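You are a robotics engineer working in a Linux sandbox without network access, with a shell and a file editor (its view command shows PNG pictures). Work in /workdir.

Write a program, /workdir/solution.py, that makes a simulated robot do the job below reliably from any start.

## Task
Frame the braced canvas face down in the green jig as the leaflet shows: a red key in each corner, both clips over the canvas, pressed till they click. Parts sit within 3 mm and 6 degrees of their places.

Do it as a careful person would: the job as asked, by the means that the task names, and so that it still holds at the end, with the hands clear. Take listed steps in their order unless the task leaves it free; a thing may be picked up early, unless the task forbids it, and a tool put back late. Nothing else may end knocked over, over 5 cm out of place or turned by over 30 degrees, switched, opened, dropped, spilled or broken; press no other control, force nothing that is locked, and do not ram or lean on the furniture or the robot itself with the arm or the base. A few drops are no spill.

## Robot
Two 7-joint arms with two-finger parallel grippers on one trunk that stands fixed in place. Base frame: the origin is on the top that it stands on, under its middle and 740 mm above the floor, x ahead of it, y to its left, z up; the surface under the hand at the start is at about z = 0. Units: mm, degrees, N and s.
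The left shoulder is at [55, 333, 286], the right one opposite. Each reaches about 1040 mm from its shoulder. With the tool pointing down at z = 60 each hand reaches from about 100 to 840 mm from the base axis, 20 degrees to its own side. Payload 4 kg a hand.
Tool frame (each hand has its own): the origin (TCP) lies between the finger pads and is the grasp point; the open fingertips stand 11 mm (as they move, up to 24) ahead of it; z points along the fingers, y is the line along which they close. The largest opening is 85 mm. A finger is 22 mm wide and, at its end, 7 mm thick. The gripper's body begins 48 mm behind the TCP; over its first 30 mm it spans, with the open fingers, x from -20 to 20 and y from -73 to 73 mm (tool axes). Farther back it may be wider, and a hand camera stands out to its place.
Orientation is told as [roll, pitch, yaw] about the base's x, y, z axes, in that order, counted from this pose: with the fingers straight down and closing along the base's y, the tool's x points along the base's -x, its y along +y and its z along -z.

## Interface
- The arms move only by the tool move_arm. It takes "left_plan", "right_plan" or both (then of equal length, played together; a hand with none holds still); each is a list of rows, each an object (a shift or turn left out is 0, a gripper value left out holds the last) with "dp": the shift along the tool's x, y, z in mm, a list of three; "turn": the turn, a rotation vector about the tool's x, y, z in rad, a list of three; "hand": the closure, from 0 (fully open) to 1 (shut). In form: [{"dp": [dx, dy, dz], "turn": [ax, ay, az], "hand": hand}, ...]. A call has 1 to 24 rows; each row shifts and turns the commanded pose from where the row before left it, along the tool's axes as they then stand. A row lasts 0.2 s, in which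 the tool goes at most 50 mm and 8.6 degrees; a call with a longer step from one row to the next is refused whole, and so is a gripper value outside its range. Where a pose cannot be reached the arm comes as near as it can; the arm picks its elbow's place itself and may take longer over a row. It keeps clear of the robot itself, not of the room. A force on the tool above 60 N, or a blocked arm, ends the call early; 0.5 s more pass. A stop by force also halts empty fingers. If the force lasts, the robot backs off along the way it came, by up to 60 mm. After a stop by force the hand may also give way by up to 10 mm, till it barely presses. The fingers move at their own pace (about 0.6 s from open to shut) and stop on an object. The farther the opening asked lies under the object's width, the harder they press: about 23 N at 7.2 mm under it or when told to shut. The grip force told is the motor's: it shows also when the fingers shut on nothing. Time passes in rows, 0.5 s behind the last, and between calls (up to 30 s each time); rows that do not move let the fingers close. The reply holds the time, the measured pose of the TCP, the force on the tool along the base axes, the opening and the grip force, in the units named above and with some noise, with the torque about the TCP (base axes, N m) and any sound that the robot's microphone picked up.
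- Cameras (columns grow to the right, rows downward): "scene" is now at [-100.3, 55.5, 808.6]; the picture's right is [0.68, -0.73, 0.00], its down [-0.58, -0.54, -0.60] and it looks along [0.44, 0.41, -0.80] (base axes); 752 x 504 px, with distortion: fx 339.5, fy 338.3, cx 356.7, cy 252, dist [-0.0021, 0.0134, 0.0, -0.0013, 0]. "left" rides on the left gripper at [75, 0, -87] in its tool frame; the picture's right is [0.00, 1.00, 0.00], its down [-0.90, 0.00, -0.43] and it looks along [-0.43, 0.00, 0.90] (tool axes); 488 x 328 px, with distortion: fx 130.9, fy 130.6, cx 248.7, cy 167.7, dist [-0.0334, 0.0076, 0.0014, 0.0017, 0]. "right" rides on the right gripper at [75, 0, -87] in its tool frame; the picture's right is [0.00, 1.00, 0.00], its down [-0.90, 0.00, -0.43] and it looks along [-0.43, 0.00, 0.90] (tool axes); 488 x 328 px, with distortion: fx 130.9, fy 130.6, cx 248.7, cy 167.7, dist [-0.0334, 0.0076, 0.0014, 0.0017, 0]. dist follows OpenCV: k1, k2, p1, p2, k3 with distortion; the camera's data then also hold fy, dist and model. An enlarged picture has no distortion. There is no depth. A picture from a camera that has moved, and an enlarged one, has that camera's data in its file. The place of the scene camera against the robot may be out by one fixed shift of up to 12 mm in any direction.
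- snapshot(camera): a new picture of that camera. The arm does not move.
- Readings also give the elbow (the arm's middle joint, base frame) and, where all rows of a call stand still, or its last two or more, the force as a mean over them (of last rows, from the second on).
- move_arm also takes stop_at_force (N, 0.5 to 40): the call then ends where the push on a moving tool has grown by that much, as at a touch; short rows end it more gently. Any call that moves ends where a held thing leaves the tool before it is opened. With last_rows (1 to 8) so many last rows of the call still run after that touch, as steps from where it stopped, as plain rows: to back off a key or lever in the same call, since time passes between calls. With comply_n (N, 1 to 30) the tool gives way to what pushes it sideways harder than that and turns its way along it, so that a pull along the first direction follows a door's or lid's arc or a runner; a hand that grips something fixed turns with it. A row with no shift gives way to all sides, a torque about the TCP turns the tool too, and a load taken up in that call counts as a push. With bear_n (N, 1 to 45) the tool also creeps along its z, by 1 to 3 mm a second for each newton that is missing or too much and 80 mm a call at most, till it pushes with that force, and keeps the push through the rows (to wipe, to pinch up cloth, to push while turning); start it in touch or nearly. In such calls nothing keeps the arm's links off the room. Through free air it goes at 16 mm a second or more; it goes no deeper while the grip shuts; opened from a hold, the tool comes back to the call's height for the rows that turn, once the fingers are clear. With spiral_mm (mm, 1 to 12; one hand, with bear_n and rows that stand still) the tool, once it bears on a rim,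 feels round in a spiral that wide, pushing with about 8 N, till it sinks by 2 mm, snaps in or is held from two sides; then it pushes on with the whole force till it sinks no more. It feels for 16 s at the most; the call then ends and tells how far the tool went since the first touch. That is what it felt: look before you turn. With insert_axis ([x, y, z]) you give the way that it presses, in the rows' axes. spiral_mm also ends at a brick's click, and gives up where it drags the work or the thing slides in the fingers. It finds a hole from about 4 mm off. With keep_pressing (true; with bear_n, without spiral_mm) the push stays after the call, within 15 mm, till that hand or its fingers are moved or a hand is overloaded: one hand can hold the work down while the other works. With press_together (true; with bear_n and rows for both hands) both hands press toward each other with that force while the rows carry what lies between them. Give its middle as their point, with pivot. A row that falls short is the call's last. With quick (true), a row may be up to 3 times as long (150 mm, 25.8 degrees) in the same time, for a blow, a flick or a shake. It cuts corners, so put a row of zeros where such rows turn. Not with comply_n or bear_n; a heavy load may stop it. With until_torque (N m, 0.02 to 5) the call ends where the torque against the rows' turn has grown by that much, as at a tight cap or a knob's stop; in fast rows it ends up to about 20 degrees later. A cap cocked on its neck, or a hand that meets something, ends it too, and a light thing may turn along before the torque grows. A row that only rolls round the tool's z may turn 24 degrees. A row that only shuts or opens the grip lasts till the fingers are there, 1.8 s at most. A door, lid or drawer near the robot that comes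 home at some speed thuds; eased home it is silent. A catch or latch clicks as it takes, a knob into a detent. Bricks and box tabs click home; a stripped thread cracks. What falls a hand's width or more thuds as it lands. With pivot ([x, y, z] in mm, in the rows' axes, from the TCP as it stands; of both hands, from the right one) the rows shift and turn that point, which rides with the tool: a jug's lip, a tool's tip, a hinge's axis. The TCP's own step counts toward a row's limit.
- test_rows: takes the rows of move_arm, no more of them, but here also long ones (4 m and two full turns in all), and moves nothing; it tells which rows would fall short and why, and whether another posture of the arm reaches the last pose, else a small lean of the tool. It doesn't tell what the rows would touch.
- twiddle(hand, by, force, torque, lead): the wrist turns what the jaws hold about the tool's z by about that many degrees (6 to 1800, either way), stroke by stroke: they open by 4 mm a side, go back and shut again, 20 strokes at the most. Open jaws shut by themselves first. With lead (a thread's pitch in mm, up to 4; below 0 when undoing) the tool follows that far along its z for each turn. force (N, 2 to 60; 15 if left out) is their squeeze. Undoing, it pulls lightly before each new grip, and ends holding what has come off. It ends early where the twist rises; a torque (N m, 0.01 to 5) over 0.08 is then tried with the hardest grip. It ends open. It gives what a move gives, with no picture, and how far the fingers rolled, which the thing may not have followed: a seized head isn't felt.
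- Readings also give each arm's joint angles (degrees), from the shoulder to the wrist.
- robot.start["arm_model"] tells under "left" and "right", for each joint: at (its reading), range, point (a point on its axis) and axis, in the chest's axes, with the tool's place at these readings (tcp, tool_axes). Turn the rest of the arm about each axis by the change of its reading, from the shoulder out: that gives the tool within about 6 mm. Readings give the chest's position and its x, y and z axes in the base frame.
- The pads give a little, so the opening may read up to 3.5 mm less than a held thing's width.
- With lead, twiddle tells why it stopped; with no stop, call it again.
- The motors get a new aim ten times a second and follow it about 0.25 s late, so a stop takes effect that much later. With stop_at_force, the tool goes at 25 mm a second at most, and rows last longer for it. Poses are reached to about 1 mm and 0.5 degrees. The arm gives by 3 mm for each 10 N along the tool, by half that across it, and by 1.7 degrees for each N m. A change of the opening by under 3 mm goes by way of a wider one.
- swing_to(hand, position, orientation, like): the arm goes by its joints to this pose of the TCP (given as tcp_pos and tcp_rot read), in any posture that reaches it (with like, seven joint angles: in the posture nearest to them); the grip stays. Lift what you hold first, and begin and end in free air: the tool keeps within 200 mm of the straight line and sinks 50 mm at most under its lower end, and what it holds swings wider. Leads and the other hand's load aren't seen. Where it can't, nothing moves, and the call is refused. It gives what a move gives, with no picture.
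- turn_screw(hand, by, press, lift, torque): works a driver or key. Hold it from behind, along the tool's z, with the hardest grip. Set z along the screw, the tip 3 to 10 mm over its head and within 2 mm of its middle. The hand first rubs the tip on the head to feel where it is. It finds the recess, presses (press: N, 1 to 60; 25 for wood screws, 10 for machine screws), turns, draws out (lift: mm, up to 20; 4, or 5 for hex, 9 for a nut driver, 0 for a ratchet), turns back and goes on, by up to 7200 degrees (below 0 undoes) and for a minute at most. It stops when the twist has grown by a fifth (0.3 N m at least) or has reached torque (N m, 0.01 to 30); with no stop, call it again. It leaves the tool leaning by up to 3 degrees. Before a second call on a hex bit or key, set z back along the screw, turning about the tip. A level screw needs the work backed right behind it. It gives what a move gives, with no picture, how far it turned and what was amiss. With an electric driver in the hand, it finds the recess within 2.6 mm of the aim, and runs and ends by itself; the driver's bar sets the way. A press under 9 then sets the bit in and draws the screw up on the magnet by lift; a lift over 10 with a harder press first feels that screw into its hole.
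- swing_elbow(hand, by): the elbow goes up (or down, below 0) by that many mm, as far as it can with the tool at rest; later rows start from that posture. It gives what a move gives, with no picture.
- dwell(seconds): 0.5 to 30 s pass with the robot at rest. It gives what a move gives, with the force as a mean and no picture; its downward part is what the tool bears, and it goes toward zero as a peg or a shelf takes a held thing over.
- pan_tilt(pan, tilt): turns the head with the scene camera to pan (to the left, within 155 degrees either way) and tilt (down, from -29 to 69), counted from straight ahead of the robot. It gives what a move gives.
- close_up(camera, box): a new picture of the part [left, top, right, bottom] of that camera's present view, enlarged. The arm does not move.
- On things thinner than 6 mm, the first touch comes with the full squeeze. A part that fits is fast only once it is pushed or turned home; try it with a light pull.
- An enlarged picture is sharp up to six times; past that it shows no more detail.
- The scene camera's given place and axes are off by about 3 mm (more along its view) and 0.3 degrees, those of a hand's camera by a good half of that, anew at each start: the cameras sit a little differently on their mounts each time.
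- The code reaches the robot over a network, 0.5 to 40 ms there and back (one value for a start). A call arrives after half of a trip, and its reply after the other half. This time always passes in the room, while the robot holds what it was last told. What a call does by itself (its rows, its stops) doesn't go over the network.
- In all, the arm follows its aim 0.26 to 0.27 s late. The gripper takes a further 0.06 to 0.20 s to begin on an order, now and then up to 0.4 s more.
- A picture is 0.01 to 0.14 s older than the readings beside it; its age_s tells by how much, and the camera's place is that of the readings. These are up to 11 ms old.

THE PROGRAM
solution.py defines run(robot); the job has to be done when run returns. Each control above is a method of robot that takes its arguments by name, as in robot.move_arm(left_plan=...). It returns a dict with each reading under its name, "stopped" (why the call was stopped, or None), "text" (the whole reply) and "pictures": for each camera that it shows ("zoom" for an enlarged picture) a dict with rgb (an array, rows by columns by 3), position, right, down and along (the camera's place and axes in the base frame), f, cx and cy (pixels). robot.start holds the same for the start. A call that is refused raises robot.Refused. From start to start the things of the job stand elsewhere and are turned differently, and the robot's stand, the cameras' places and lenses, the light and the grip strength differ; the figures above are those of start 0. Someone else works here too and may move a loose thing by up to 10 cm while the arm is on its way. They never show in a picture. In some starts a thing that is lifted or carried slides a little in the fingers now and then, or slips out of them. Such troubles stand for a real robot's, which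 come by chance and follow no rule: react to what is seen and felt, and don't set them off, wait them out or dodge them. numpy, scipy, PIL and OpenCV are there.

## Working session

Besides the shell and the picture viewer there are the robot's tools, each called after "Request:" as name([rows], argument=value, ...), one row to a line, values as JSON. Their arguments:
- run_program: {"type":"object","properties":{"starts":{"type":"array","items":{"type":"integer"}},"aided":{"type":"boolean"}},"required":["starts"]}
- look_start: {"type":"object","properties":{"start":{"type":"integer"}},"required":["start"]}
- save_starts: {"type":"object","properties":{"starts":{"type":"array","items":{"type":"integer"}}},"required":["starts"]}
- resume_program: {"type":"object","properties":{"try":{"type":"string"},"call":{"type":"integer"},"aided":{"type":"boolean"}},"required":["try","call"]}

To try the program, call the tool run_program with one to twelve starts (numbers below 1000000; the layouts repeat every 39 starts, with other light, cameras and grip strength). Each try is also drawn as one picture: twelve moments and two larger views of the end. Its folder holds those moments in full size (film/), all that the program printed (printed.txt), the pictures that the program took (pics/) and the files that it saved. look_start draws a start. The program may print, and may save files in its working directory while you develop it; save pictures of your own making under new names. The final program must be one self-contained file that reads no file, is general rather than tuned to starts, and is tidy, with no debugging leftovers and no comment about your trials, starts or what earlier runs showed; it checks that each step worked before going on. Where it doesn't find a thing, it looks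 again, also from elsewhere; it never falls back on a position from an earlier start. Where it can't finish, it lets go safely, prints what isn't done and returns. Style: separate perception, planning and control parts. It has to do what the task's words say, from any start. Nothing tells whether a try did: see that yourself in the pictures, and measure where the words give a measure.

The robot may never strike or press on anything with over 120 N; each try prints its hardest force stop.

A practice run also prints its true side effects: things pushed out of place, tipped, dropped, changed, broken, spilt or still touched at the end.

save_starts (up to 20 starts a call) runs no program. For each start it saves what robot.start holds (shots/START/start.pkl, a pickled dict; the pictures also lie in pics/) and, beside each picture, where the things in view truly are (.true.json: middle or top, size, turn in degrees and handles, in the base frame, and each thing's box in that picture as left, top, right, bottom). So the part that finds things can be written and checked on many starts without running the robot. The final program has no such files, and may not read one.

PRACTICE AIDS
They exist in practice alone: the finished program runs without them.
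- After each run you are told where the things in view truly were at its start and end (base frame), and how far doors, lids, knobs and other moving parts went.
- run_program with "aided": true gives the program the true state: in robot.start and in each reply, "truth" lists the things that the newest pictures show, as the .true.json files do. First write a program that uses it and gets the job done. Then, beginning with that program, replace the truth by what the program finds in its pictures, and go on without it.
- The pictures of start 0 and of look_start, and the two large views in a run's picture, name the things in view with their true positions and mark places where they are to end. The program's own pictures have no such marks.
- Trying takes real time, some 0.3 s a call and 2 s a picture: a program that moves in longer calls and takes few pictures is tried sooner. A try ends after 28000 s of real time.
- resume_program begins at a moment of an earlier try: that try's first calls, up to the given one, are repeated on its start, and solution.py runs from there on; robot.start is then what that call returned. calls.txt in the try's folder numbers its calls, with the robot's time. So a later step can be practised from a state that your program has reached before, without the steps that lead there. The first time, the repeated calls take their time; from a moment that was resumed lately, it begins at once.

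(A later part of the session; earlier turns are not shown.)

```bash
cd /workdir; cat src/00_head.py src/10_models.py src/20_fit.py
```

```text
"""Frames the braced canvas in the green jig, in the order of the leaflet.

Layout of this file: geometry, part models, perception, planning, control, the job.
Lengths are in mm and angles in radians; a pose is a 4 x 4 matrix.
"""
import itertools
import re
from contextlib import suppress
from dataclasses import dataclass, replace
from functools import cached_property, lru_cache

import cv2
import numpy as np
from scipy import fft, ndimage
from scipy.optimize import linprog
from scipy.sparse.csgraph import dijkstra
from scipy.spatial import ConvexHull
from scipy.spatial.distance import cdist
from scipy.spatial.transform import Rotation

DEG = np.pi / 180
UP = np.array([0.0, 0.0, 1.0])


class Trouble(Exception):
    """A step did not work out; the message tells why."""


class Hopeless(Trouble):
    """Trying again would not help."""


# ======================================================================================
# Geometry
# ======================================================================================

def rigid(shift=(0, 0, 0), turn=(0, 0, 0)):
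    """The pose with this shift and this rotation vector."""
    pose = np.eye(4)
    pose[:3, :3] = Rotation.from_rotvec(turn).as_matrix()
    pose[:3, 3] = shift
    return pose


def flat(x, y, z=0.0, yaw=0.0):
    """A level pose."""
    return rigid((x, y, z), (0, 0, yaw))


def shifted(pose, by):
    """The pose moved along the base axes."""
    return rigid(by) @ pose


def inverse(pose):
    return np.linalg.inv(pose)


def apply(pose, points):
    return np.asarray(points, float) @ pose[:3, :3].T + pose[:3, 3]


def place_of(pose):
    return pose[:3, 3]


def yaw_of(pose):
    return np.arctan2(pose[1, 0], pose[0, 0])


def turn_of(pose):
    return Rotation.from_matrix(pose[:3, :3]).as_rotvec()


def levelled(pose, z):
    return flat(pose[0, 3], pose[1, 3], z, yaw_of(pose))


def gap_between(a, b):
    """Distance and angle between two poses."""
    return norm(place_of(a) - place_of(b)), norm(turn_of(inverse(a) @ b))


def norm(vectors):
    return np.linalg.norm(vectors, axis=-1)


def unit(vectors):
    return vectors / np.maximum(norm(vectors), 1e-9)[..., None]


def wrap(angle):
    return (angle + np.pi) % (2 * np.pi) - np.pi


def at_height(outline, z):
    return np.c_[outline, np.full(len(outline), float(z))]


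def rectangle(x0, x1, y0, y1):
    x0, x1 = sorted((x0, x1))
    y0, y1 = sorted((y0, y1))
    return np.array([(x0, y0), (x1, y0), (x1, y1), (x0, y1)], float)


def circle(radius, x=0.0, y=0.0, corners=24):
    angles = np.arange(corners) * 2 * np.pi / corners
    return np.c_[x + radius * np.cos(angles), y + radius * np.sin(angles)]


def inset(outline, by):
    """An anticlockwise outline with each side moved inward."""
    along = unit(np.roll(outline, -1, 0) - outline)
    inward = np.c_[-along[:, 1], along[:, 0]]
    before = np.roll(inward, 1, 0)
    return outline + by * (inward + before) / (1 + (inward * before).sum(1))[:, None]


def prism(outline, z0, z1):
    return np.vstack([at_height(outline, z0), at_height(outline, z1)])


class Solid:
    """A convex body, kept as the planes that bound it."""

    def __init__(self, corners, planes=None):
        self.corners = np.asarray(corners, float)
        if planes is None:
            planes = np.unique(ConvexHull(self.corners).equations.round(5), axis=0)
        self.planes = planes

    def moved(self, pose):
        return Solid(apply(pose, self.corners), self.planes @ inverse(pose))

    def grown(self, by):
        return Solid(self.corners, self.planes - [0, 0, 0, by])

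    def points(self, spacing):
        """Points on the lines between the corners."""
        points = np.vstack([np.linspace(a, b, int(norm(b - a) / spacing) + 2)
                            for a, b in itertools.combinations(self.corners, 2)])
        _, kept = np.unique(np.round(points / spacing), axis=0, return_index=True)
        return np.vstack([self.corners, points[kept]])

    def distance(self, points):
        """A lower bound of the distance to the points; below 0 inside."""
        return (points @ self.planes[:, :3].T + self.planes[:, 3]).max(-1)

    def top(self, points):
        """How high the body reaches over each point; 0 beside it."""
        roof = self.planes[self.planes[:, 2] > 0.1]
        z = (-(points[:, :2] @ roof[:, :2].T + roof[:, 3]) / roof[:, 2]).min(1)
        return np.where(self.distance(np.c_[points[:, :2], z]) < 0.01, z, 0)

    def hides(self, points, eye):
        """Whether the body stands between each point and the eye."""
        start = points @ self.planes[:, :3].T + self.planes[:, 3]
        rate = (self.planes[:, :3] @ eye + self.planes[:, 3]) - start
        rate = np.where(np.abs(rate) < 1e-9, 1e-9, rate)
        crossing = -start / rate
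        enter = np.where(rate < 0, crossing, 0).max(1)
        leave = np.where(rate > 0, crossing, 1).min(1)
        return np.maximum(enter, 0) < np.minimum(leave, 1)


class Balls:
    """A body made of balls."""

    def __init__(self, centres, radii):
        self.centres = np.asarray(centres, float)
        self.radii = np.broadcast_to(radii, len(self.centres))

    @classmethod
    def along(cls, start, end, radius):
        count = int(2 * norm(np.subtract(end, start)) / radius) + 2
        return cls(np.linspace(start, end, count), radius)

    @classmethod
    def joined(cls, bodies):
        return cls(np.vstack([body.centres for body in bodies]), np.hstack([body.radii for body in bodies]))

    def distance(self, points):
        return (cdist(points.reshape(-1, 3), self.centres) - self.radii).min(1).reshape(points.shape[:-1])

    def hides(self, points, eye):
        rays, centres = points - eye, self.centres - eye
        length = norm(rays)[:, None]
        ahead = (rays / length) @ centres.T
        nearest = ahead.clip(0, length)
        return np.any((centres ** 2).sum(1) - 2 * nearest * ahead + nearest ** 2 < self.radii ** 2, 1)


class Shape:
    """What a camera sees of a thing (edges) and what it takes up (solids)."""

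    def __init__(self, cue, period=2 * np.pi):
        self.cue = cue                      # the colour measure in which its edges show
        self.period = period                # the turn about z after which it looks the same
        self.details = []                   # (point, radius): the places worth a close look
        self.telling = 1.0                  # the share of that radius within which its edges tell it from others
        self.plan = []                      # (outline, height): what it is sought by from above
        self.edges = np.zeros((0, 4, 3))    # two ends and the normals of the two faces
        self.sharp = np.zeros(0, bool)      # shows also where it is no part of the silhouette
        self.solids = []

    def add_edges(self, a, b, normal_a, normal_b, sharp):
        rows = np.stack(np.broadcast_arrays(a, b, normal_a, normal_b), 1)
        self.edges = np.concatenate([self.edges, rows])
        self.sharp = np.r_[self.sharp, np.full(len(rows), sharp)]

    def add_mark(self, outline, z, closed=True):
        """An outline on a face that looks up."""
        ring = at_height(outline, z)
        ends = (ring, np.roll(ring, -1, 0)) if closed else (ring[:-1], ring[1:])
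        self.add_edges(*ends, UP, UP, True)

    def add_loft(self, rings, sharp_rings=(), sharp_ribs=False):
        """The edges of a body through rings of corners, each anticlockwise about the way to the next."""
        first, last = (unit(np.cross(ring, np.roll(ring, -1, 0)).sum(0)) for ring in (rings[0], rings[-1]))
        sides = [unit(np.cross(np.roll(low, -1, 0) - low, high - low)) for low, high in zip(rings, rings[1:])]
        faces = [-first] + sides + [last]
        for i, ring in enumerate(rings):
            self.add_edges(ring, np.roll(ring, -1, 0), faces[i], faces[i + 1], i in sharp_rings)
        for low, high, side in zip(rings, rings[1:], sides):
            self.add_edges(low, high, np.roll(side, 1, 0), side, sharp_ribs)

    def add_tower(self, levels, sharp_rings=()):
        """A convex body through (outline, height) levels, from the bottom up."""
        rings = [at_height(outline, z) for outline, z in levels]
        self.add_loft(rings, sharp_rings)
        self.solids.append(Solid(np.vstack(rings)))

    def toppled(self, middle, *turns):
        """The same thing as it lies after these turns, with its point `middle` over the origin."""
        pose = rigid(-np.array(middle))
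        for turn in turns:
            pose = rigid(turn=np.multiply(turn, DEG)) @ pose
        pose = shifted(pose, -self.corners_at(pose)[:, 2].min() * UP)
        shape = Shape(self.cue, self.period)
        shape.edges = np.concatenate([apply(pose, self.edges[:, :2]), self.edges[:, 2:] @ pose[:3, :3].T], 1)
        shape.sharp, shape.solids = self.sharp, self.solids_at(pose)
        shape.details = [(apply(pose, point), radius) for point, radius in self.details]
        if self.small:
            shape.plan = [(corners[ConvexHull(corners[:, :2]).vertices, :2], corners[:, 2].mean().round())
                          for corners in (solid.corners for solid in shape.solids)]
        else:
            upper = [np.linspace(a, b, int(abs(b[2] - a[2]) / 18) + 2) for a, b, *normals in shape.edges
                     if max(normal[2] for normal in normals) > 0.6 and norm(b[:2] - a[:2]) > 30]
            shape.plan = [(np.array([a[:2], b[:2]]), 5.5 * round((a[2] + b[2]) / 11))
                          for edge in upper for a, b in zip(edge, edge[1:])]
        return shape

    @cached_property
    def radius(self):
        return norm(self.corners_at(np.eye(4))[:, :2]).max()

    @property
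    def small(self):
        """Whether it has to be seen enlarged to be sure of it."""
        return self.radius < 50

    @property
    def like_turns(self):
        """The turns about z after which it looks the same."""
        return [flat(0, 0, 0, yaw) for yaw in np.arange(0, 2 * np.pi, self.period)]

    @cached_property
    def skin(self):
        """Points all over the shape, no more than a few mm apart."""
        return np.vstack([solid.points(self.radius / 10 + 2) for solid in self.solids])

    @cached_property
    def core(self):
        """Points well inside the shape, as many in each of its solids."""
        ends = [(solid.corners.mean(0), solid.corners[np.linspace(0, len(solid.corners) - 1, 8).astype(int)])
                for solid in self.solids]
        return np.vstack([middle + share * (corners - middle) for middle, corners in ends for share in (0.3, 0.6)])

    @cached_property
    def halo(self):
        """Points on the ground around the shape."""
        corners, outward = self.corners_at(np.eye(4))[:, :2], circle(7, corners=20)
        return at_height(corners[(outward @ corners.T).argmax(1)] + outward, 0)

    def gap_between(self, a, b):
        """Distance and turn between two level poses, leaving out turns after which it looks the same."""
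        repeats = 2 * np.pi / self.period
        return norm(place_of(a) - place_of(b)), abs(wrap(repeats * (yaw_of(a) - yaw_of(b)))) / repeats

    def solids_at(self, pose):
        return [solid.moved(pose) for solid in self.solids]

    def corners_at(self, pose):
        return apply(pose, np.vstack([solid.corners for solid in self.solids]))


# ======================================================================================
# Part models. Each part's origin is on its underside, with z up as it lies in the frame.
# ======================================================================================

BOARD_HALF = (147.4, 121.5)     # the jig's board; x runs along the long mouldings
BOARD_TOP = 12.0
NEST_HALF = (124.9, 99.7)       # the inner faces of its corner blocks
BLOCK_WIDTH, BLOCK_REACH, BLOCK_HEIGHT = 14.0, 40.0, 12.7
BLOCK_BEVEL = (2.0, 3.6)        # inward, downward
SCREW_X, SCREW_RADIUS = 139.0, 4.0

FRAME_HALF = (123.9, 98.5)      # half the lengths of the long and the short mouldings
MOULDING_WIDTH, MOULDING_HEIGHT = 34.0, 22.0
FRAME_TOP = BOARD_TOP + MOULDING_HEIGHT
LIP_WIDTH, LIP_HEIGHT = 7.0, 6.5
POCKET_ALONG = 24.0             # from the tip of a mitre to the middle of its pocket
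POCKET = (11.2, 7.0, 4.0)       # reach from the mitre, half width there, half width at the mitre
POCKET_DEPTH = 15.5
PIN_Y, PIN_RADIUS, PIN_HEIGHT = 3.0, 2.5, 7.0

KEY = (10.9, 6.1, 3.35)         # half length, half width at the ends, half width at the waist
KEY_HEIGHT = 15.0
KEY_BEVEL = (1.2, 2.2)          # inward, along the height; it is the same either way up

CANVAS_HALF, CANVAS_HEIGHT = (88.9, 63.5), 14.8
CANVAS_BAR, BRACE_WIDTH, CLOTH = 20.0, 17.8, 1.0

CLIP_RADIUS, CLIP_HEIGHT, CLIP_BEVEL, HOLE_RADIUS = 7.75, 15.6, 0.45, 2.8
TONGUE = (30.4, 5.7, 2.0)       # reach along y, half width, thickness

LEAFLET = (210.0, 145.0, 265.0, 193.0)      # half width, lean of the top edge, height, depth

QUADRANTS = ((1, 1), (-1, 1), (-1, -1), (1, -1))


def jig_shape():
    shape = Shape("green", np.pi)
    (bx, by), (nx, ny) = BOARD_HALF, NEST_HALF
    board = rectangle(-bx, bx, -by, by)
    shape.add_tower([(board, 0), (board, BOARD_TOP)])
    shape.plan = [(board, BOARD_TOP)]
    shape.details = [((sx * nx, sy * ny, BOARD_TOP), 48) for sx, sy in QUADRANTS]
    top = BOARD_TOP + BLOCK_HEIGHT
    for sx, sy in QUADRANTS:
        across = rectangle(sx * nx, sx * (nx + BLOCK_WIDTH),
                           sy * (ny - BLOCK_REACH), sy * (ny + BLOCK_WIDTH))
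        along = rectangle(sx * (nx - BLOCK_REACH), sx * nx, sy * ny, sy * (ny + BLOCK_WIDTH))
        for block in (across, along):
            shape.add_tower([(block, BOARD_TOP), (block, top - BLOCK_BEVEL[1]),
                             (inset(block, BLOCK_BEVEL[0]), top)])
    for x in (-SCREW_X, SCREW_X):
        shape.add_mark(circle(SCREW_RADIUS, x, corners=16), BOARD_TOP + 0.3)
    return shape


def mitred(half_length, width):
    """Outline of a moulding whose outer face is at y = -MOULDING_WIDTH / 2."""
    y = -MOULDING_WIDTH / 2
    return np.array([(-half_length, y), (half_length, y),
                     (half_length - width, y + width), (width - half_length, y + width)])


def moulding_shape(half_length, with_pin):
    shape = Shape("gold")
    body = mitred(half_length, MOULDING_WIDTH)
    foot = mitred(half_length, MOULDING_WIDTH + LIP_WIDTH)
    reach, wide, narrow = POCKET
    along, inward = np.array([-1, 1]) / 2 ** 0.5, np.array([-1, -1]) / 2 ** 0.5
    pocket = np.array([body[1] + (POCKET_ALONG + a) * along + b * inward
                       for a, b in ((-narrow, 0), (-wide, reach), (wide, reach), (narrow, 0))])
    end = np.vstack([body[1], pocket, body[2]])
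    top = np.vstack([end, end[::-1] * [-1, 1]])
    shape.add_mark(top, MOULDING_HEIGHT)
    shape.plan = [(top, MOULDING_HEIGHT)]
    shape.details = [((s * (half_length - 20), 0, MOULDING_HEIGHT), 38) for s in (-1, 1)]
    shape.telling = 0.44
    shape.solids += [Solid(prism(body, 0, MOULDING_HEIGHT)), Solid(prism(foot, 0, LIP_HEIGHT))]
< truncated lines 374-524 >
...ies on a surface
NO_EVIDENCE = 0.3                       # what an edge that is hidden counts for, against 1 for one that is plain


def camera_pose(picture):
    """The pose whose columns are the picture's right, down and along."""
    axes = np.column_stack([picture["right"], picture["down"], picture["along"]])
    return rigid(picture["position"], Rotation.from_matrix(axes).as_rotvec())


class View:
    """A picture, the pose it was taken from, and the bodies that stood in the way."""

    def __init__(self, picture, pose, occluders=()):
        self.rgb = np.asarray(picture["rgb"])
        self.size = np.array(self.rgb.shape[1::-1])
        self.focal = np.array([picture["f"], picture.get("fy", picture["f"])])
        self.centre = np.array([picture["cx"], picture["cy"]]) - 0.5
        self.pose = pose
        self.occluders = list(occluders)
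        self._images = {}

    @property
    def eye(self):
        return place_of(self.pose)

    @cached_property
    def white(self):
        """The brightest colour in the picture."""
        return np.percentile(self.rgb[::2, ::2], 99.7, axis=(0, 1))

    def project(self, points):
        """Pixels of the points; far outside the picture for those behind the camera."""
        local = (np.asarray(points, float) - self.eye) @ self.pose[:3, :3]
        depth = local[..., 2:]
        return np.where(depth > 5, local[..., :2] / np.maximum(depth, 5), 9.0).clip(-9, 9) * self.focal + self.centre

    def contains(self, pixels, border=0):
        return np.all((pixels >= border) & (pixels <= self.size - 1 - border), -1)

    def sees(self, points, border=0, others=()):
        seen = self.contains(self.project(points), border)
        for body in itertools.chain(self.occluders, others):
            if not seen.any():
                break
            seen[seen] = ~body.hides(points[seen], self.eye)
        return seen

    def pixels_per_mm(self, points):
        return self.focal[0] / np.maximum((points - self.eye) @ self.pose[:3, 2], 20)

    def colours(self, points):
        return sample(self.rgb, self.project(points)).astype(float)

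    def cue(self, name):
        if name not in self._images:
            self._images[name] = colour_cue(self.rgb, name)
        return self._images[name]

    def edge_field(self, name, blur):
        key = name, round(blur, 1)
        if key not in self._images:
            self._images[key] = edge_field(self.cue(name), key[1])
        return self._images[key]


def sample(image, pixels):
    """Bilinear values of an image at an array of (column, row)."""
    grid = np.asarray(pixels, np.float32).reshape(len(pixels), -1, 2)
    values = cv2.remap(image, grid[..., 0], grid[..., 1], cv2.INTER_LINEAR, borderMode=cv2.BORDER_REPLICATE)
    return values.reshape(pixels.shape[:-1] + (-1,))


def colour_cue(rgb, name):
    """Channels, free of the overall brightness, in which a kind of edge stands out."""
    image = cv2.GaussianBlur(rgb.astype(np.float32), (0, 0), 0.6)
    r, g, b = np.moveaxis(image, -1, 0)
    grey = (r + g + b) / 3
    level = cv2.GaussianBlur(grey, (0, 0), 6) + 12
    if name == "red":
        pink = np.maximum(r - g - np.maximum(0.06 * r, 2 * (g - b)) - 3, 0)
        channels = [np.maximum(r - 1.25 * g - 4, 0) / level, 0.25 * np.tanh(5 * pink / level)]
    elif name == "green":
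        channels = [2.5 * (g - r) / level]
    elif name == "dark":
        channels = [np.log(grey + 8), 3 * cv2.GaussianBlur(np.log((b + 8) / (r + 8)), (0, 0), 1)]
    else:
        channels = [grey / level, 0.7 * (r - b) / level]
    return np.stack(channels, -1)


def edge_field(cue, blur, valid=np.s_[:]):
    """At each pixel, the direction across an edge (doubled angle) times its strength from 0 to 1."""
    gx, gy = (cv2.Sobel(cue, cv2.CV_32F, *order, scale=1 / 8).reshape(cue.shape) for order in ((1, 0), (0, 1)))
    tensor = np.stack([(gx * gx - gy * gy).sum(-1), 2 * (gx * gy).sum(-1), (gx * gx + gy * gy).sum(-1)], -1)
    tensor = cv2.GaussianBlur(tensor, (0, 0), 0.8)
    energy = tensor[..., 2]
    grain = max(6 * float(np.median(energy[valid].ravel()[::7])), 0.012 ** 2)
    scale = energy + grain + 0.5 * cv2.GaussianBlur(energy, (0, 0), 4)
    return cv2.GaussianBlur(tensor[..., :2] / scale[..., None], (0, 0), blur) * float(np.sqrt(1 + blur * blur / 2))


class EdgePoints:
    """Points along those edges of a shape that one view shows."""

    def __init__(self, shape, pose, view, others=(), spacing=6.0):
        a, b, normal_a, normal_b = np.moveaxis(shape.edges, 1, 0)
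        to_eye = apply(inverse(pose), view.eye) - (a + b) / 2
        front_a, front_b = (normal_a * to_eye).sum(1) > 0, (normal_b * to_eye).sum(1) > 0
        shown = (front_a != front_b) | (shape.sharp & front_a & front_b)
        a, b = a[shown], b[shown]
        pixels = norm(b - a) * view.focal[0] / norm(to_eye[shown])
        counts = np.clip(np.round(pixels / spacing), 1, 150).astype(int)
        edge = np.repeat(np.arange(len(a)), counts)
        share = (np.arange(len(edge)) - (np.cumsum(counts) - counts)[edge] + 0.5) / counts[edge]
        points = apply(pose, a[edge] + share[:, None] * (b - a)[edge])
        along = view.project(points + 0.1 * unit(b - a)[edge] @ pose[:3, :3].T) - view.project(points)
        keep = norm(along) > 0.03 * view.pixels_per_mm(points)
        keep &= shape.small or view.contains(view.project(points), 4)
        for solid in shape.solids_at(pose):
            keep[keep] = ~solid.grown(-0.15).hides(points[keep], view.eye)
        exposed = keep.sum()
        keep[keep] = view.sees(points[keep], 4, others)
        self.view, self.points = view, points[keep]
        self.hidden = exposed - keep.sum()      # how many more there are behind other things or cut off
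        self.pixels = view.project(self.points)
        self.along = unit(along[keep])
        self.across = self.along[:, ::-1] * [-1, 1]

    def __len__(self):
        return len(self.points)

    def flow(self, twists, pivot):
        """Pixel motion (point, twist, 2) for each unit twist about the pivot."""
        step = 1e-3 * (twists[:, :3] + np.cross(twists[:, 3:], self.points[:, None] - pivot))
        return (self.view.project(self.points[:, None] + step) - self.pixels[:, None]) * 1e3

    def rates(self, twists, pivot):
        """The part of that motion which goes across the edges."""
        return np.einsum("ntk,nk->nt", self.flow(twists, pivot), self.across)

    def match(self, cue, reach):
        """Offset across each edge, in pixels, to the best step near it, and how clear that is."""
        offsets = np.arange(-reach - 2, reach + 2.01, 0.5)
        lines = self.pixels[:, None] + offsets[:, None] * self.across[:, None]
        profile = sum(sample(self.view.cue(cue), lines + t * self.along[:, None]) for t in range(-2, 3)) / 5
        energy = (np.gradient(profile, 0.5, axis=1) ** 2).sum(-1)
        strength = np.sqrt(ndimage.gaussian_filter1d(energy, 2.0 if cue == "dark" else 1.0, axis=1))
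        is_peak = strength >= ndimage.maximum_filter1d(strength, 3, axis=1)
        is_peak[:, :2] = is_peak[:, -2:] = False
        best = np.argmax(strength * is_peak * np.exp(-0.5 * (offsets / reach) ** 2), 1).clip(1, len(offsets) - 2)
        rows = np.arange(len(best))
        before, peak, after = (strength[rows, best + i] for i in (-1, 0, 1))
        offset = offsets[best] + 0.25 * (before - after) / np.minimum(before - 2 * peak + after, -1e-9)
        clarity = is_peak[rows, best] * peak ** 2 / (peak ** 2 + 0.015 ** 2)
        return np.where(clarity > 0, offset, 0), clarity

    def doubled_angle(self):
        nx, ny = self.across.T
        return np.c_[nx * nx - ny * ny, 2 * nx * ny]

    def agreement(self, cue):
        """For each point: near 1 if the picture has an edge that runs the same way there, about 0 if not."""
        return (sample(self.view.edge_field(cue, 1.0), self.pixels[:, None])[:, 0] * self.doubled_angle()).sum(1)


def edges_in(views, shape, pose, others=()):
    return [sight for sight in (EdgePoints(shape, pose, view, others) for view in views) if len(sight)]


@dataclass
class Fit:
    """A thing's pose, its edge points that were in sight (in its own frame), and how well the pictures show each."""
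    shape: Shape
    pose: np.ndarray
    points: np.ndarray
    found: np.ndarray
    across: np.ndarray      # each point's direction across its edge in the picture
    hidden: int

    @classmethod
    def judged(cls, shape, pose, views, others=()):
        sights = edges_in(views, shape, pose, others)
        points = np.vstack([np.zeros((0, 3))] + [sight.points for sight in sights])
        found = np.hstack([[]] + [sight.agreement(shape.cue) for sight in sights])
        across = np.vstack([np.zeros((0, 2))] + [sight.across for sight in sights])
        return cls(shape, pose, apply(inverse(pose), points), found, across, sum(sight.hidden for sight in sights))

    @property
    def score(self):
        return self.found.sum() / (len(self.found) + 3)

    @property
    def whole_score(self):
        """A score that gains nothing from hiding a part of the shape behind other things."""
        return (self.found.sum() + NO_EVIDENCE * self.hidden) / (len(self.found) + self.hidden + 3)

    @property
    def crosswise_score(self):
        """The score of the edges that run in the worst direction: low if the fit only clings to a straight line."""
        weights = (self.across @ circle(1, corners=24)[:12].T) ** 4
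        return (self.found @ weights / (weights.sum(0) + 2)).min()

    @property
    def detail_scores(self):
        """The scores of those of the shape's details that were in sight."""
        near = [norm(self.points - point) < self.shape.telling * radius for point, radius in self.shape.details]
        return [self.found[chosen].sum() / (chosen.sum() + 3) for chosen in near if chosen.sum() > 12]


def twisted(pose, twist, pivot):
    return rigid(pivot + twist[:3], twist[3:]) @ shifted(pose, -pivot)


def in_axes(frame, twists):
    """Twists given in the axes of a frame, in base axes."""
    return (twists.reshape(-1, 3) @ frame[:3, :3].T).reshape(-1, 6)


def vote(shape, pose, views, reach, turns, others=(), steps=8, twists=LEVEL_MOVES):
    """The pose whose edges the views bear out best, over a grid of two shifts and the turns."""
    step = reach / steps
    axis = np.arange(-steps, steps + 1) * step
    shifts = np.stack(np.meshgrid(axis, axis), -1).reshape(-1, 2).astype(np.float32)
    best = (-np.inf, pose)
    for turn in turns:
        turned = twisted(pose, turn * twists[2], place_of(pose))
        total, count = np.zeros(len(shifts)), 8
        for view in views:
            blur = float(np.clip(0.5 * step * view.pixels_per_mm(place_of(pose)), 1, 12))
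            found = EdgePoints(shape, turned, view, others, spacing=max(5, 2 * blur))
            if len(found):
                moved = found.pixels[:, None] + shifts @ found.flow(twists[:2], place_of(pose))
                values = sample(view.edge_field(shape.cue, blur), moved) * view.contains(moved)[..., None]
                total += np.einsum("nsk,nk->s", values, found.doubled_angle()) + NO_EVIDENCE * found.hidden
                count += len(found) + found.hidden
        i = np.argmax(total - 1e-6 * norm(shifts))
        if total[i] / count - 1e-6 * abs(turn) > best[0]:
            best = (total[i] / count - 1e-6 * abs(turn), shifted(turned, shifts[i] @ twists[:2, :3]))
    return best[1]


def robust_step(rates, offset, clarity, width, slack, moved):
    """The step that best explains the edges' offsets; `slack` is how far each unknown may be out."""
    step = np.zeros(len(slack))
    for _ in range(5):
        weight = clarity / (1 + ((offset - rates @ step) / (0.4 * width)) ** 2) ** 2 / 4
        normal = rates.T @ (weight[:, None] * rates) + np.diag(1 / slack ** 2)
        step = np.linalg.solve(normal, rates.T @ (weight * offset) - moved / slack ** 2)
    return step


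def refine(shape, pose, views, others=(), twists=LEVEL_MOVES, slack=(5.0, 5.0, 0.1), reach=6.0):
    """Moves the pose by the twists till its edges lie on those in the views."""
    pivot, moved = place_of(pose), np.zeros(len(twists))
    for width in (reach, 0.6 * reach, max(0.35 * reach, 2.0), 2.0, 2.0):
        sights = edges_in(views, shape, pose, others)
        if not sights:
            break
        offset, clarity = np.hstack([sight.match(shape.cue, width) for sight in sights])
        rates = np.vstack([sight.rates(twists, pivot) for sight in sights])
        step = robust_step(rates, offset, clarity, width, np.array(slack), moved)
        moved += step
        pose = twisted(pose, step @ twists, pivot)
    return Fit.judged(shape, pose, views, others)


def align(shape, pose, views, reach, turn, others=(), twists=LEVEL_MOVES):
    """Votes from coarse to fine within `reach` and `turn` of the pose."""
    scale = max(view.pixels_per_mm(place_of(pose)) for view in views)
    while True:
        step = max(reach / 8, 1.5 / scale)
        count = int(np.ceil(turn * shape.radius / (2 * step)))
        pose = vote(shape, pose, views, reach, np.linspace(-turn, turn, 2 * count + 1), others,
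                    max(1, round(reach / step)), twists)
        if step * scale < 3.5:
            return pose
        reach, turn = 2.5 * step, min(turn, 4 * step / shape.radius)


def locate(shape, pose, views, reach, turn, others=(), height=0.0, tilt=0.0):
    """Where a thing is that is within `reach` and `turn` about z of the pose; it may be out in height and tilt too."""
    slack = np.array([5.0, 5.0, height, tilt, tilt, 0.1])
    pose = align(shape, pose, views, reach, turn, others)
    return refine(shape, pose, views, others, ALL_MOVES[slack > 0], slack[slack > 0])


def fit_mount(shape, pose, views, others=()):
    """How a hand camera sits on its mount, from its views of a level thing at several turns of the hand.

    Gives the correction of the camera's pose, which the views have then taken on, and the thing's fit.
    """
    slack = np.r_[8, 8, 0.1, np.full(3, 2.0), np.full(3, 0.4 * DEG)]
    correction, moved = np.eye(4), np.zeros(9)
    for width in (14, 10, 7, 5, 3, 2, 2, 2):
        sights = edges_in(views, shape, pose, others)
        if not sights:
            break
        offset, clarity = np.hstack([sight.match(shape.cue, width) for sight in sights])
        rates = np.vstack([np.c_[sight.rates(LEVEL_MOVES, place_of(pose)),
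                                 -sight.rates(in_axes(sight.view.pose, ALL_MOVES), sight.view.eye)]
                           for sight in sights])
        step = robust_step(rates, offset, clarity, width, slack, moved)
        moved += step
        pose = twisted(pose, step[:3] @ LEVEL_MOVES, place_of(pose))
        change = rigid(step[3:6], step[6:])
        correction = correction @ change
        for view in views:
            view.pose = view.pose @ change
    return correction, Fit.judged(shape, pose, views, others)
```

```bash
cd /workdir; sed -n 68,222p src/10_models.py; sed -n 1,14p src/20_fit.py; cat src/30_search.py src/35_world.py
```

```text
    foot = mitred(half_length, MOULDING_WIDTH + LIP_WIDTH)
    reach, wide, narrow = POCKET
    along, inward = np.array([-1, 1]) / 2 ** 0.5, np.array([-1, -1]) / 2 ** 0.5
    pocket = np.array([body[1] + (POCKET_ALONG + a) * along + b * inward
                       for a, b in ((-narrow, 0), (-wide, reach), (wide, reach), (narrow, 0))])
    end = np.vstack([body[1], pocket, body[2]])
    top = np.vstack([end, end[::-1] * [-1, 1]])
    shape.add_mark(top, MOULDING_HEIGHT)
    shape.plan = [(top, MOULDING_HEIGHT)]
    shape.details = [((s * (half_length - 20), 0, MOULDING_HEIGHT), 38) for s in (-1, 1)]
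    shape.telling = 0.44
    shape.solids += [Solid(prism(body, 0, MOULDING_HEIGHT)), Solid(prism(foot, 0, LIP_HEIGHT))]
    if with_pin:
        pin = circle(PIN_RADIUS, 0, PIN_Y, corners=8)
        shape.solids.append(Solid(prism(pin, MOULDING_HEIGHT, MOULDING_HEIGHT + PIN_HEIGHT)))
    return shape


def rolled_moulding(upright, angle):
    """A moulding that has rolled from its back toward its outer side by an angle. It is set up again toward -y."""
    outer, inner, lip = -MOULDING_WIDTH / 2, MOULDING_WIDTH / 2, MOULDING_WIDTH / 2 + LIP_WIDTH
    profile = np.array([(outer, 0), (lip, 0), (lip, LIP_HEIGHT), (inner, LIP_HEIGHT),
                        (inner, MOULDING_HEIGHT), (outer, MOULDING_HEIGHT)])
    reach = upright.solids[0].corners[:, 0].max() - (profile[:, 0] - outer)
    shape = Shape(upright.cue)
    shape.add_loft([np.c_[-reach, profile], np.c_[reach, profile]], (0, 1), True)
    shape.solids = upright.solids
    shape.details = [((x, 0, MOULDING_HEIGHT / 2), radius) for (x, _, _), radius in upright.details]
    return shape.toppled((0, LIP_WIDTH / 2, MOULDING_HEIGHT / 2), (0, 180, 0), (angle, 0, 0), (0, 0, 180 * (angle < -45)))


def key_shape():
    shape = Shape("red", np.pi)
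    a, b, c = KEY
    bow = np.array([(a, -b), (a, b), (0, c), (-a, b), (-a, -b), (0, -c)])
    face, bevel = inset(bow, KEY_BEVEL[0]), KEY_BEVEL[1]
    levels = [(face, 0), (bow, bevel), (bow, KEY_HEIGHT - bevel), (face, KEY_HEIGHT)]
    shape.add_loft([at_height(outline, z) for outline, z in levels])
    shape.plan = [(bow, KEY_HEIGHT / 2)]
    shape.details = [((0, 0, KEY_HEIGHT), 26)]
    for wing in ([0, 1, 2, 5], [2, 3, 4, 5]):
        shape.solids.append(Solid(np.vstack([at_height(o[wing], z) for o, z in levels])))
    return shape


def canvas_shape():
    shape = Shape("any", np.pi)
    (cx, cy), bar, brace = CANVAS_HALF, CANVAS_BAR, BRACE_WIDTH / 2
    outer, inner = rectangle(-cx, cx, -cy, cy), rectangle(bar - cx, cx - bar, bar - cy, cy - bar)
    shape.plan = [(outline, CANVAS_HEIGHT) for outline in
                  (outer, inner, rectangle(-brace, brace, bar - cy, cy - bar))]
    shape.details = [((sx * (cx - bar), sy * (cy - bar), CANVAS_HEIGHT), 45) for sx, sy in QUADRANTS]
    shape.add_mark(outer, CANVAS_HEIGHT)
    shape.add_mark(inner, CANVAS_HEIGHT)
    shape.solids.append(Solid(prism(outer, 0, CLOTH)))
    shape.solids.append(Solid(prism(rectangle(-brace, brace, -cy, cy), 0, CANVAS_HEIGHT)))
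    for s in (-1, 1):
        shape.add_mark(np.array([(s * brace, bar - cy), (s * brace, cy - bar)]), CANVAS_HEIGHT, False)
        for outline in (rectangle(s * cx, s * (cx - bar), -cy, cy),
                        rectangle(-cx, cx, s * cy, s * (cy - bar))):
            shape.solids.append(Solid(prism(outline, 0, CANVAS_HEIGHT)))
    return shape


def clip_shape():
    shape = Shape("dark")
    knob = circle(CLIP_RADIUS, corners=32)
    shape.add_tower([(knob, 0), (knob, CLIP_HEIGHT - CLIP_BEVEL), (inset(knob, CLIP_BEVEL), CLIP_HEIGHT)], (2,))
    reach, half, thickness = TONGUE
    tongue = rectangle(-half, half, 4, reach)
    x, y, z = shape.edges[:, :2].mean(1).T
    apart = (np.abs(x) > half) | (y < 0) | (z > 0)      # from where the knob runs on into the tongue
    shape.edges, shape.sharp = shape.edges[apart], shape.sharp[apart]
    shape.add_tower([(tongue, 0.3), (tongue, thickness)])
    hole = at_height(circle(HOLE_RADIUS, corners=16), 0)
    shape.add_edges(hole, np.roll(hole, -1, 0), -UP, -UP, True)
    shape.plan = [(knob, CLIP_HEIGHT), (rectangle(-half, half, CLIP_RADIUS, reach), thickness)]
    shape.details = [((0, 10, 5), 32)]
    return shape


def leaflet_shape():
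    """A board that leans back, away from its foot edge along x, with a prop behind it."""
    shape = Shape("any")
    half, lean, height, depth = LEAFLET
    face = np.array([(-half, 0, 0), (half, 0, 0), (half, lean, height), (-half, lean, height)])
    normal = unit(np.array([0, -height, lean]))
    shape.add_edges(face, np.roll(face, -1, 0), normal, normal, True)
    shape.solids.append(Solid(np.vstack([face, (-half, depth, 0), (half, depth, 0)])))
    return shape


JIG, STANDING_LEAFLET = jig_shape(), leaflet_shape()
SHAPES = {"long moulding": moulding_shape(FRAME_HALF[0], True),
          "short moulding": moulding_shape(FRAME_HALF[1], False),
          "canvas": canvas_shape(), "key": key_shape(), "clip": clip_shape()}
MOULDINGS = ("long moulding", "short moulding")

# Toppled parts. A quarter turn about y that lifts their +x end sets them up again, or a step toward it.
KEY_MIDDLE, CLIP_MIDDLE = (0, 0, KEY_HEIGHT / 2), (0, 0, CLIP_HEIGHT / 2)
KEY_ON_SIDE = SHAPES["key"].toppled(KEY_MIDDLE, (0, 0, 90), (0, 90, 0))
KEY_ON_END = SHAPES["key"].toppled(KEY_MIDDLE, (0, 90, 0))
CLIPS_ON_SIDE = [SHAPES["clip"].toppled(CLIP_MIDDLE, (0, 0, yaw), (0, 90, 0)) for yaw in (-3.7, 183.7)]
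CLIPS_ON_TOP = [SHAPES["clip"].toppled(CLIP_MIDDLE, (0, 180, 0), (0, 0, -90), (0, tip, 0)) for tip in (0, 28)]
ROLLED = {kind: [rolled_moulding(SHAPES[kind], angle) for angle in angles]
          for kind, angles in (("long moulding", (90, 20, -30, -65.7)), ("short moulding", (90, 0, -65.7)))}
TOPPLED = {"key": [KEY_ON_SIDE, KEY_ON_END], "clip": CLIPS_ON_SIDE + CLIPS_ON_TOP, **ROLLED}
LIES = {kind: [shape] + TOPPLED.get(kind, []) for kind, shape in SHAPES.items()}


def frame_places():
    """For each kind of part, in the order of the leaflet, its places in the jig."""
    x, y = np.subtract(FRAME_HALF, MOULDING_WIDTH / 2)
    key_x, key_y = np.subtract(FRAME_HALF, POCKET_ALONG / 2 ** 0.5)
    long_ones = [flat(0, -y, BOARD_TOP), flat(0, y, BOARD_TOP, np.pi)]
    return {"long moulding": long_ones,
            "short moulding": [flat(s * x, 0, BOARD_TOP, s * np.pi / 2) for s in (-1, 1)],
            "key": [flat(sx * key_x, sy * key_y, FRAME_TOP - POCKET_DEPTH, -sx * sy * np.pi / 4)
                    for sx, sy in QUADRANTS],
            "canvas": [flat(0, 0, BOARD_TOP + LIP_HEIGHT)],
            "clip": [pose @ flat(0, PIN_Y, MOULDING_HEIGHT) for pose in long_ones]}


PLACES = frame_places()
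CARRIERS = {"key": 2, "canvas": 4, "clip": 1}       # on how many mouldings a part rests

# The gripper, in the tool frame.
FULL_OPENING = 85.3
PAD_HALF_WIDTH, PAD_THICKNESS, PAD_LENGTH = 11.0, 7.0, 38.0


def fingertip(opening):
    """How far the fingertips stand ahead of the TCP; they ride on a parallel linkage."""
    return np.sqrt(57.15 ** 2 - (opening / 2 - 4.9) ** 2) - 32.9


@lru_cache(maxsize=None)
def gripper_solids(opening):
    """The body, the palm, and each finger's pad, back and links."""
    tip, inner = fingertip(opening), opening / 2
    solids = [Solid(prism(rectangle(-38, 38, -43, 43), -142, -62)),
              Solid(prism(rectangle(-20, 20, -30, 30), -62, -48))]
    for s in (-1, 1):
        def slice_at(z, half, y0, y1):
            return at_height(rectangle(-half, half, s * y0, s * y1), z)
        root = tip - PAD_LENGTH
        solids += [
            Solid(np.vstack([slice_at(z, PAD_HALF_WIDTH, inner, inner + PAD_THICKNESS)
                             for z in (root, tip)])),
            Solid(np.vstack([slice_at(z, 8, inner + 2, inner + 15) for z in (root, tip - 7)])),
            Solid(np.vstack([slice_at(root + 4, 19, inner, inner + 18),
                             slice_at(root - 18, 19, max(inner - 18, 0), inner + 34),
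                             slice_at(-62, 19, 0, 66 + opening / 12),
                             slice_at(-85, 19, 0, 66 + opening / 12)]))]
    return solids


# ======================================================================================
# Perception, part 1: pictures, and fitting a thing's edges to them
# ======================================================================================

ALL_MOVES = np.eye(6)                   # twists: shifts along and turns about x, y, z
LEVEL_MOVES = ALL_MOVES[[0, 1, 5]]      # those of a thing that lies on a surface
NO_EVIDENCE = 0.3                       # what an edge that is hidden counts for, against 1 for one that is plain


def camera_pose(picture):
    """The pose whose columns are the picture's right, down and along."""
    axes = np.column_stack([picture["right"], picture["down"], picture["along"]])


# ======================================================================================
# Perception, part 2: searching the table from above
# ======================================================================================

class Chart:
    """A grid over a level area, onto which views are laid."""

    def __init__(self, frame, low, high, cell):
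        self.frame, self.cell = frame @ flat(*low), cell
        self.size = np.ceil(np.subtract(high, low) / cell).astype(int)

    def points(self, cells, z):
        return apply(self.frame, at_height(np.asarray(cells) * self.cell, z))

    def laid(self, view, image, z):
        """The image of a view as seen from above at height z, and how much each cell of it counts."""
        to_camera = inverse(view.pose) @ self.frame @ flat(0, 0, z) @ np.diag([self.cell, self.cell, 1, 1])
        lens = np.array([(view.focal[0], 0, view.centre[0]), (0, view.focal[1], view.centre[1]), (0, 0, 1)])
        coarse = np.maximum(self.size // 6, 2)
        axes = [(np.arange(n) + 0.5) * size / n - 0.5 for n, size in zip(coarse, self.size)]
        points = self.points(np.stack(np.meshgrid(*axes), -1).reshape(-1, 2), z)
        seen = view.sees(points, border=3)
        if not seen.any():
            return None, None
        detail = self.cell * view.focal[0] / norm(points - view.eye)
        blur = 0.4 * np.median(detail[seen])
        image = cv2.warpPerspective(cv2.GaussianBlur(image, (0, 0), blur), lens @ to_camera[:3, [0, 1, 3]],
                                    tuple(self.size), flags=cv2.INTER_LINEAR | cv2.WARP_INVERSE_MAP,
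                                    borderMode=cv2.BORDER_REPLICATE)
        weight = (seen * np.minimum(detail, 1) ** 2).reshape(coarse[::-1]).astype(np.float32)
        return image.reshape(*self.size[::-1], -1), cv2.resize(weight, tuple(self.size))

    def edges(self, views, cue, z, blur):
        """The edge field of all views together, as complex numbers."""
        total, weights = np.zeros((*self.size[::-1], 2), np.float32), np.float32(1e-3)
        for view in views:
            image, weight = self.laid(view, view.cue(cue), z)
            if image is not None:
                x, y, w, h = cv2.boundingRect((weight > 0).astype(np.uint8))
                part = np.s_[y:y + h, x:x + w]
                total[part] += weight[part][..., None] * edge_field(image[part], blur, weight[part] > 0)
                weights = weights + weight
        return (total[..., 0] + 1j * total[..., 1]) / weights

    def matches(self, shape, views, count, z=0.0):
        """The level poses, best first, at which the shape's plan agrees with the edges in the views."""
        radius = max(norm(outline).max() for outline, _ in shape.plan)
        padded = [fft.next_fast_len(int(n + radius / self.cell)) for n in self.size[::-1]]
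        layers = {}
        for outline, height in shape.plan:
            layers.setdefault(height, []).append(along_outline(outline, self.cell))
        layers = [(fft.fft2(self.edges(views, shape.cue, z + height, 1.2), padded), *np.hstack(parts))
                  for height, parts in layers.items()]
        total = sum(len(places) for _, places, _ in layers)
        best, best_yaw = np.full(padded, -1, np.float32), np.zeros(padded, np.float32)
        for yaw in np.linspace(0, shape.period, int(shape.period * radius / self.cell / 2.5), endpoint=False):
            spectrum = 0
            for edges, places, directions in layers:
                cells, stencil = places * np.exp(1j * yaw) / self.cell, np.zeros(padded, np.complex64)
                np.add.at(stencil, (np.round(cells.imag).astype(int), np.round(cells.real).astype(int)),
                          -(directions * np.exp(1j * yaw)) ** 2)
                spectrum = spectrum + edges * fft.fft2(stencil).conj()
            score = fft.ifft2(spectrum).real / total
            best_yaw[score > best] = yaw
            best = np.maximum(best, score)
        return self.peaks(best[:self.size[1], :self.size[0]].copy(), best_yaw, radius, count, z)

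    def peaks(self, scores, yaws, radius, count, z):
        """(score, pose) of the best cells. Each one lowers those in line with it, which share its long edges."""
        found = []
        for _ in range(count):
            row, column = np.unravel_index(np.argmax(scores), scores.shape)
            pose = flat(column * self.cell, row * self.cell, z, yaws[row, column])
            found.append((float(scores[row, column]), self.frame @ pose))
            ends = (apply(pose, [(-radius, 0, 0), (radius, 0, 0)])[:, :2] / self.cell).astype(int).tolist()
            scores[cv2.line(np.zeros(scores.shape, np.uint8), *ends, 1, int(24 / self.cell)) > 0] *= 0.8
            cv2.circle(scores, (int(column), int(row)), int(16 / self.cell), -1, -1)
        return found


def along_outline(outline, spacing):
    """Places and directions along a closed outline, as complex numbers."""
    ring = np.r_[outline, outline[:1]] @ [1, 1j]
    run = np.r_[0, np.cumsum(np.abs(np.diff(ring)))]
    at = np.arange(spacing / 2, run[-1], spacing)
    sides = np.diff(ring)[np.searchsorted(run, at) - 1]
    return np.array([np.interp(at, run, ring), sides / np.abs(sides)])


# ======================================================================================
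# Perception, part 3: what is known of the table
# ======================================================================================

TABLE_RIGHT = 680.0     # how far to the right of the jig its parts are sought
OWN_RIGHT = 440.0       # up to where nothing of other people's work lies
LOW_RIGHT = 610.0       # up to where nothing tall stands
DOUBT = 8.0             # by how much a wall or the leaflet may be nearer than it seems
TOLERANCE = (2.6, 4 * DEG)      # how far from its place a part may sit
TABLE = Solid(prism(rectangle(-3000, 3000, -3000, 3000), -100, 0))


@dataclass(eq=False)
class Part:
    kind: str
    shape: Shape            # upright or toppled
    pose: np.ndarray
    place: int = None       # which of its kind's places it has been fitted to
    rough: bool = True      # not yet measured from near by
    wear: float = 0.0       # grows with each try at it, so that the others get their turn

    @property
    def toppled(self):
        return self.shape is not SHAPES[self.kind]

    @property
    def rolled(self):
        """Whether it is a toppled moulding."""
        return self.shape in ROLLED.get(self.kind, ())

    @property
    def astray(self):
        return is_astray(self.shape, self.pose)

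    def solids(self):
        return self.shape.solids_at(self.pose)


def is_astray(shape, pose):
    """Whether a part is toppled or lies on something."""
    return shape not in SHAPES.values() or pose[2, 3] > 1


def overlaps(shape, pose, bodies):
    core = apply(pose, shape.skin * [0.7, 0.5, 0] + 3 * UP)
    return any(body.distance(core).min() <= 0 for body in bodies)


def settled(shape, pose, solids):
    """How a part comes to rest on the table and the solids if it is let down over the pose."""
    level = levelled(pose, 0)
    points = shape.skin * np.r_[1 - 2.5 / np.abs(shape.skin[:, :2]).max(0), 1]
    lifts = np.max([solid.top(apply(level, points)) for solid in [TABLE, *solids]], 0) - points[:, 2]
    if lifts.max() < 0.1:
        return level
    # The lowest plane that lifts each point enough: its height, and its slopes split by their sign.
    terms = np.c_[np.ones(len(points)), points[:, :2], -points[:, :2]]
    plane = linprog([1] + [1.5] * 4, -terms, -lifts, bounds=[(0, None)] + [(0, 0.5)] * 4).x
    along_x, along_y = np.arctan(plane[1:3] - plane[3:])
    return level @ rigid(plane[0] * UP, (along_y, -along_x, 0))


class World:
    """The jig's frame has x to the right and y toward the leaflet; the walls are square to it."""

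    def __init__(self, mounts):
        self.mounts = mounts    # the robot's fixed parts
        self.jig = self.leaflet = None
        self.left = self.front = self.back = None
        self.parts = []         # those that lie somewhere

    def loose(self, kind):
        return [part for part in self.parts if part.kind == kind and part.place is None]

    def fitted(self, *kinds):
        return [part for part in self.parts if part.kind in kinds and part.place is not None]

    def missing(self, kind):
        return len(PLACES[kind]) - len(self.loose(kind)) - len(self.fitted(kind))

    def open_places(self, kind):
        return sorted(set(range(len(PLACES[kind]))) - {part.place for part in self.fitted(kind)})

    def next_kind(self):
        return next(filter(self.open_places, PLACES), None)

    def nominal(self, kind, place):
        return self.jig @ PLACES[kind][place]

    def in_place(self, part, place):
        distance, angle = part.shape.gap_between(part.pose, self.nominal(part.kind, place))
        return distance < TOLERANCE[0] and angle < TOLERANCE[1] and not part.toppled

    def has_twin(self, kind, pose):
        """Whether a part of the kind is known to lie there already; one key may lie on another that is fitted."""
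        known = self.loose(kind) if kind == "key" else self.loose(kind) + self.fitted(kind)
        return any(norm(part.pose[:2, 3] - pose[:2, 3]) < 14 for part in known)

    def carriers(self, kind, place):
        """The mouldings that a part rests on in its place."""
        point = place_of(self.nominal(kind, place))
        mouldings = self.fitted(*MOULDINGS)
        return sorted(mouldings, key=lambda part: part.solids()[0].distance(point))[:CARRIERS.get(kind, 0)]

    def seat(self, kind, place):
        """A place, moved along with the mouldings that it is on."""
        pose = self.nominal(kind, place)
        moves = [inverse(pose) @ part.pose @ inverse(self.nominal(part.kind, part.place)) @ pose
                 for part in self.carriers(kind, place)] or [np.eye(4)]
        x, y, yaw = np.mean([(move[0, 3], move[1, 3], yaw_of(move)) for move in moves], 0)
        return pose @ flat(x, y, 0, yaw)

    def things(self, without=None, near=None, within=np.inf):
        """The solids of the jig and the parts; with `near`, of those about that point."""
        bodies = [(JIG, self.jig)] + [(part.shape, part.pose) for part in self.parts if part is not without]
        solids = [solid for shape, pose in bodies for solid in shape.solids_at(pose)]
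        return [solid for solid in solids if near is None or solid.distance(near) < within]

    def crowded_out(self, shape, pose):
        """The known parts that cannot be where they were seen if a part lies at the pose."""
        return [part for part in self.parts if overlaps(shape, pose, part.solids())]

    def has_room(self, shape, pose):
        """Whether a part could lie at the pose. A large one may have pushed small loose ones aside."""
        return not overlaps(shape, pose, JIG.solids_at(self.jig) + self.fixtures()) and all(
            part.shape.small and not shape.small and part.place is None for part in self.crowded_out(shape, pose))

    def leaflet_solids(self):
        return [] if self.leaflet is None else STANDING_LEAFLET.solids_at(self.leaflet)

    def fixtures(self):
        return self.leaflet_solids() + self.mounts

    def furniture(self):
        """The walls, the leaflet, and room on the right for other people's work and a leaflet leaning behind it."""
        def box(x0, x1, y0, y1, height, lean=0.0):
            foot, top = rectangle(x0, x1, y0, y1), rectangle(x0, x1, y0 + lean, y1)
            return Solid(np.vstack([at_height(foot, 0), at_height(top, height)])).moved(self.jig)
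        far = 3000
        right = max([LOW_RIGHT] + [(inverse(self.jig) @ part.pose)[0, 3] + 110 for part in self.parts])
        bodies = self.leaflet_solids() + [box(-far, self.left, -far, far, far), box(-far, far, self.back, far, far)]
        return [body.grown(DOUBT) for body in bodies] + [box(right, far, self.front, self.back, 160),
                                                         box(right + 30, far, 60, self.back, 280, LEAFLET[1])]

    def height(self):
        """How high the jig and the parts stand."""
        return max([FRAME_TOP] + [part.shape.corners_at(part.pose)[:, 2].max() for part in self.parts])

    def table_points(self, spacing=16.0):
        x, y = np.meshgrid(np.arange(self.left + spacing, TABLE_RIGHT, spacing),
                           np.arange(self.front + spacing, self.back, spacing))
        return apply(self.jig, np.c_[x.ravel(), y.ravel(), np.zeros(x.size)])

    def thickest(self, points, radius):
        """Which of the points make up the largest crowd; those beside the jig count most."""
        weights = np.exp(-norm((apply(inverse(self.jig), points) - (-100, -40, 0)) / (620, 300, 1)) ** 4)
        crowd = cdist(points[::len(points) // 300 + 1], points) < radius
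        return crowd[np.argmax(crowd @ weights)]

    def move_all(self, change):
        """Moves what was seen so far by a level change of pose."""
        self.jig, self.leaflet = change @ self.jig, change @ self.leaflet
        for part in self.parts:
            part.pose = change @ part.pose

    def chart_over(self, points, margin, cell):
        local = apply(inverse(self.jig), points)[:, :2]
        low = np.maximum(local.min(0) - margin, (self.left, self.front))
        return Chart(self.jig, low, np.minimum(local.max(0) + margin, (TABLE_RIGHT, self.back)), cell)
```

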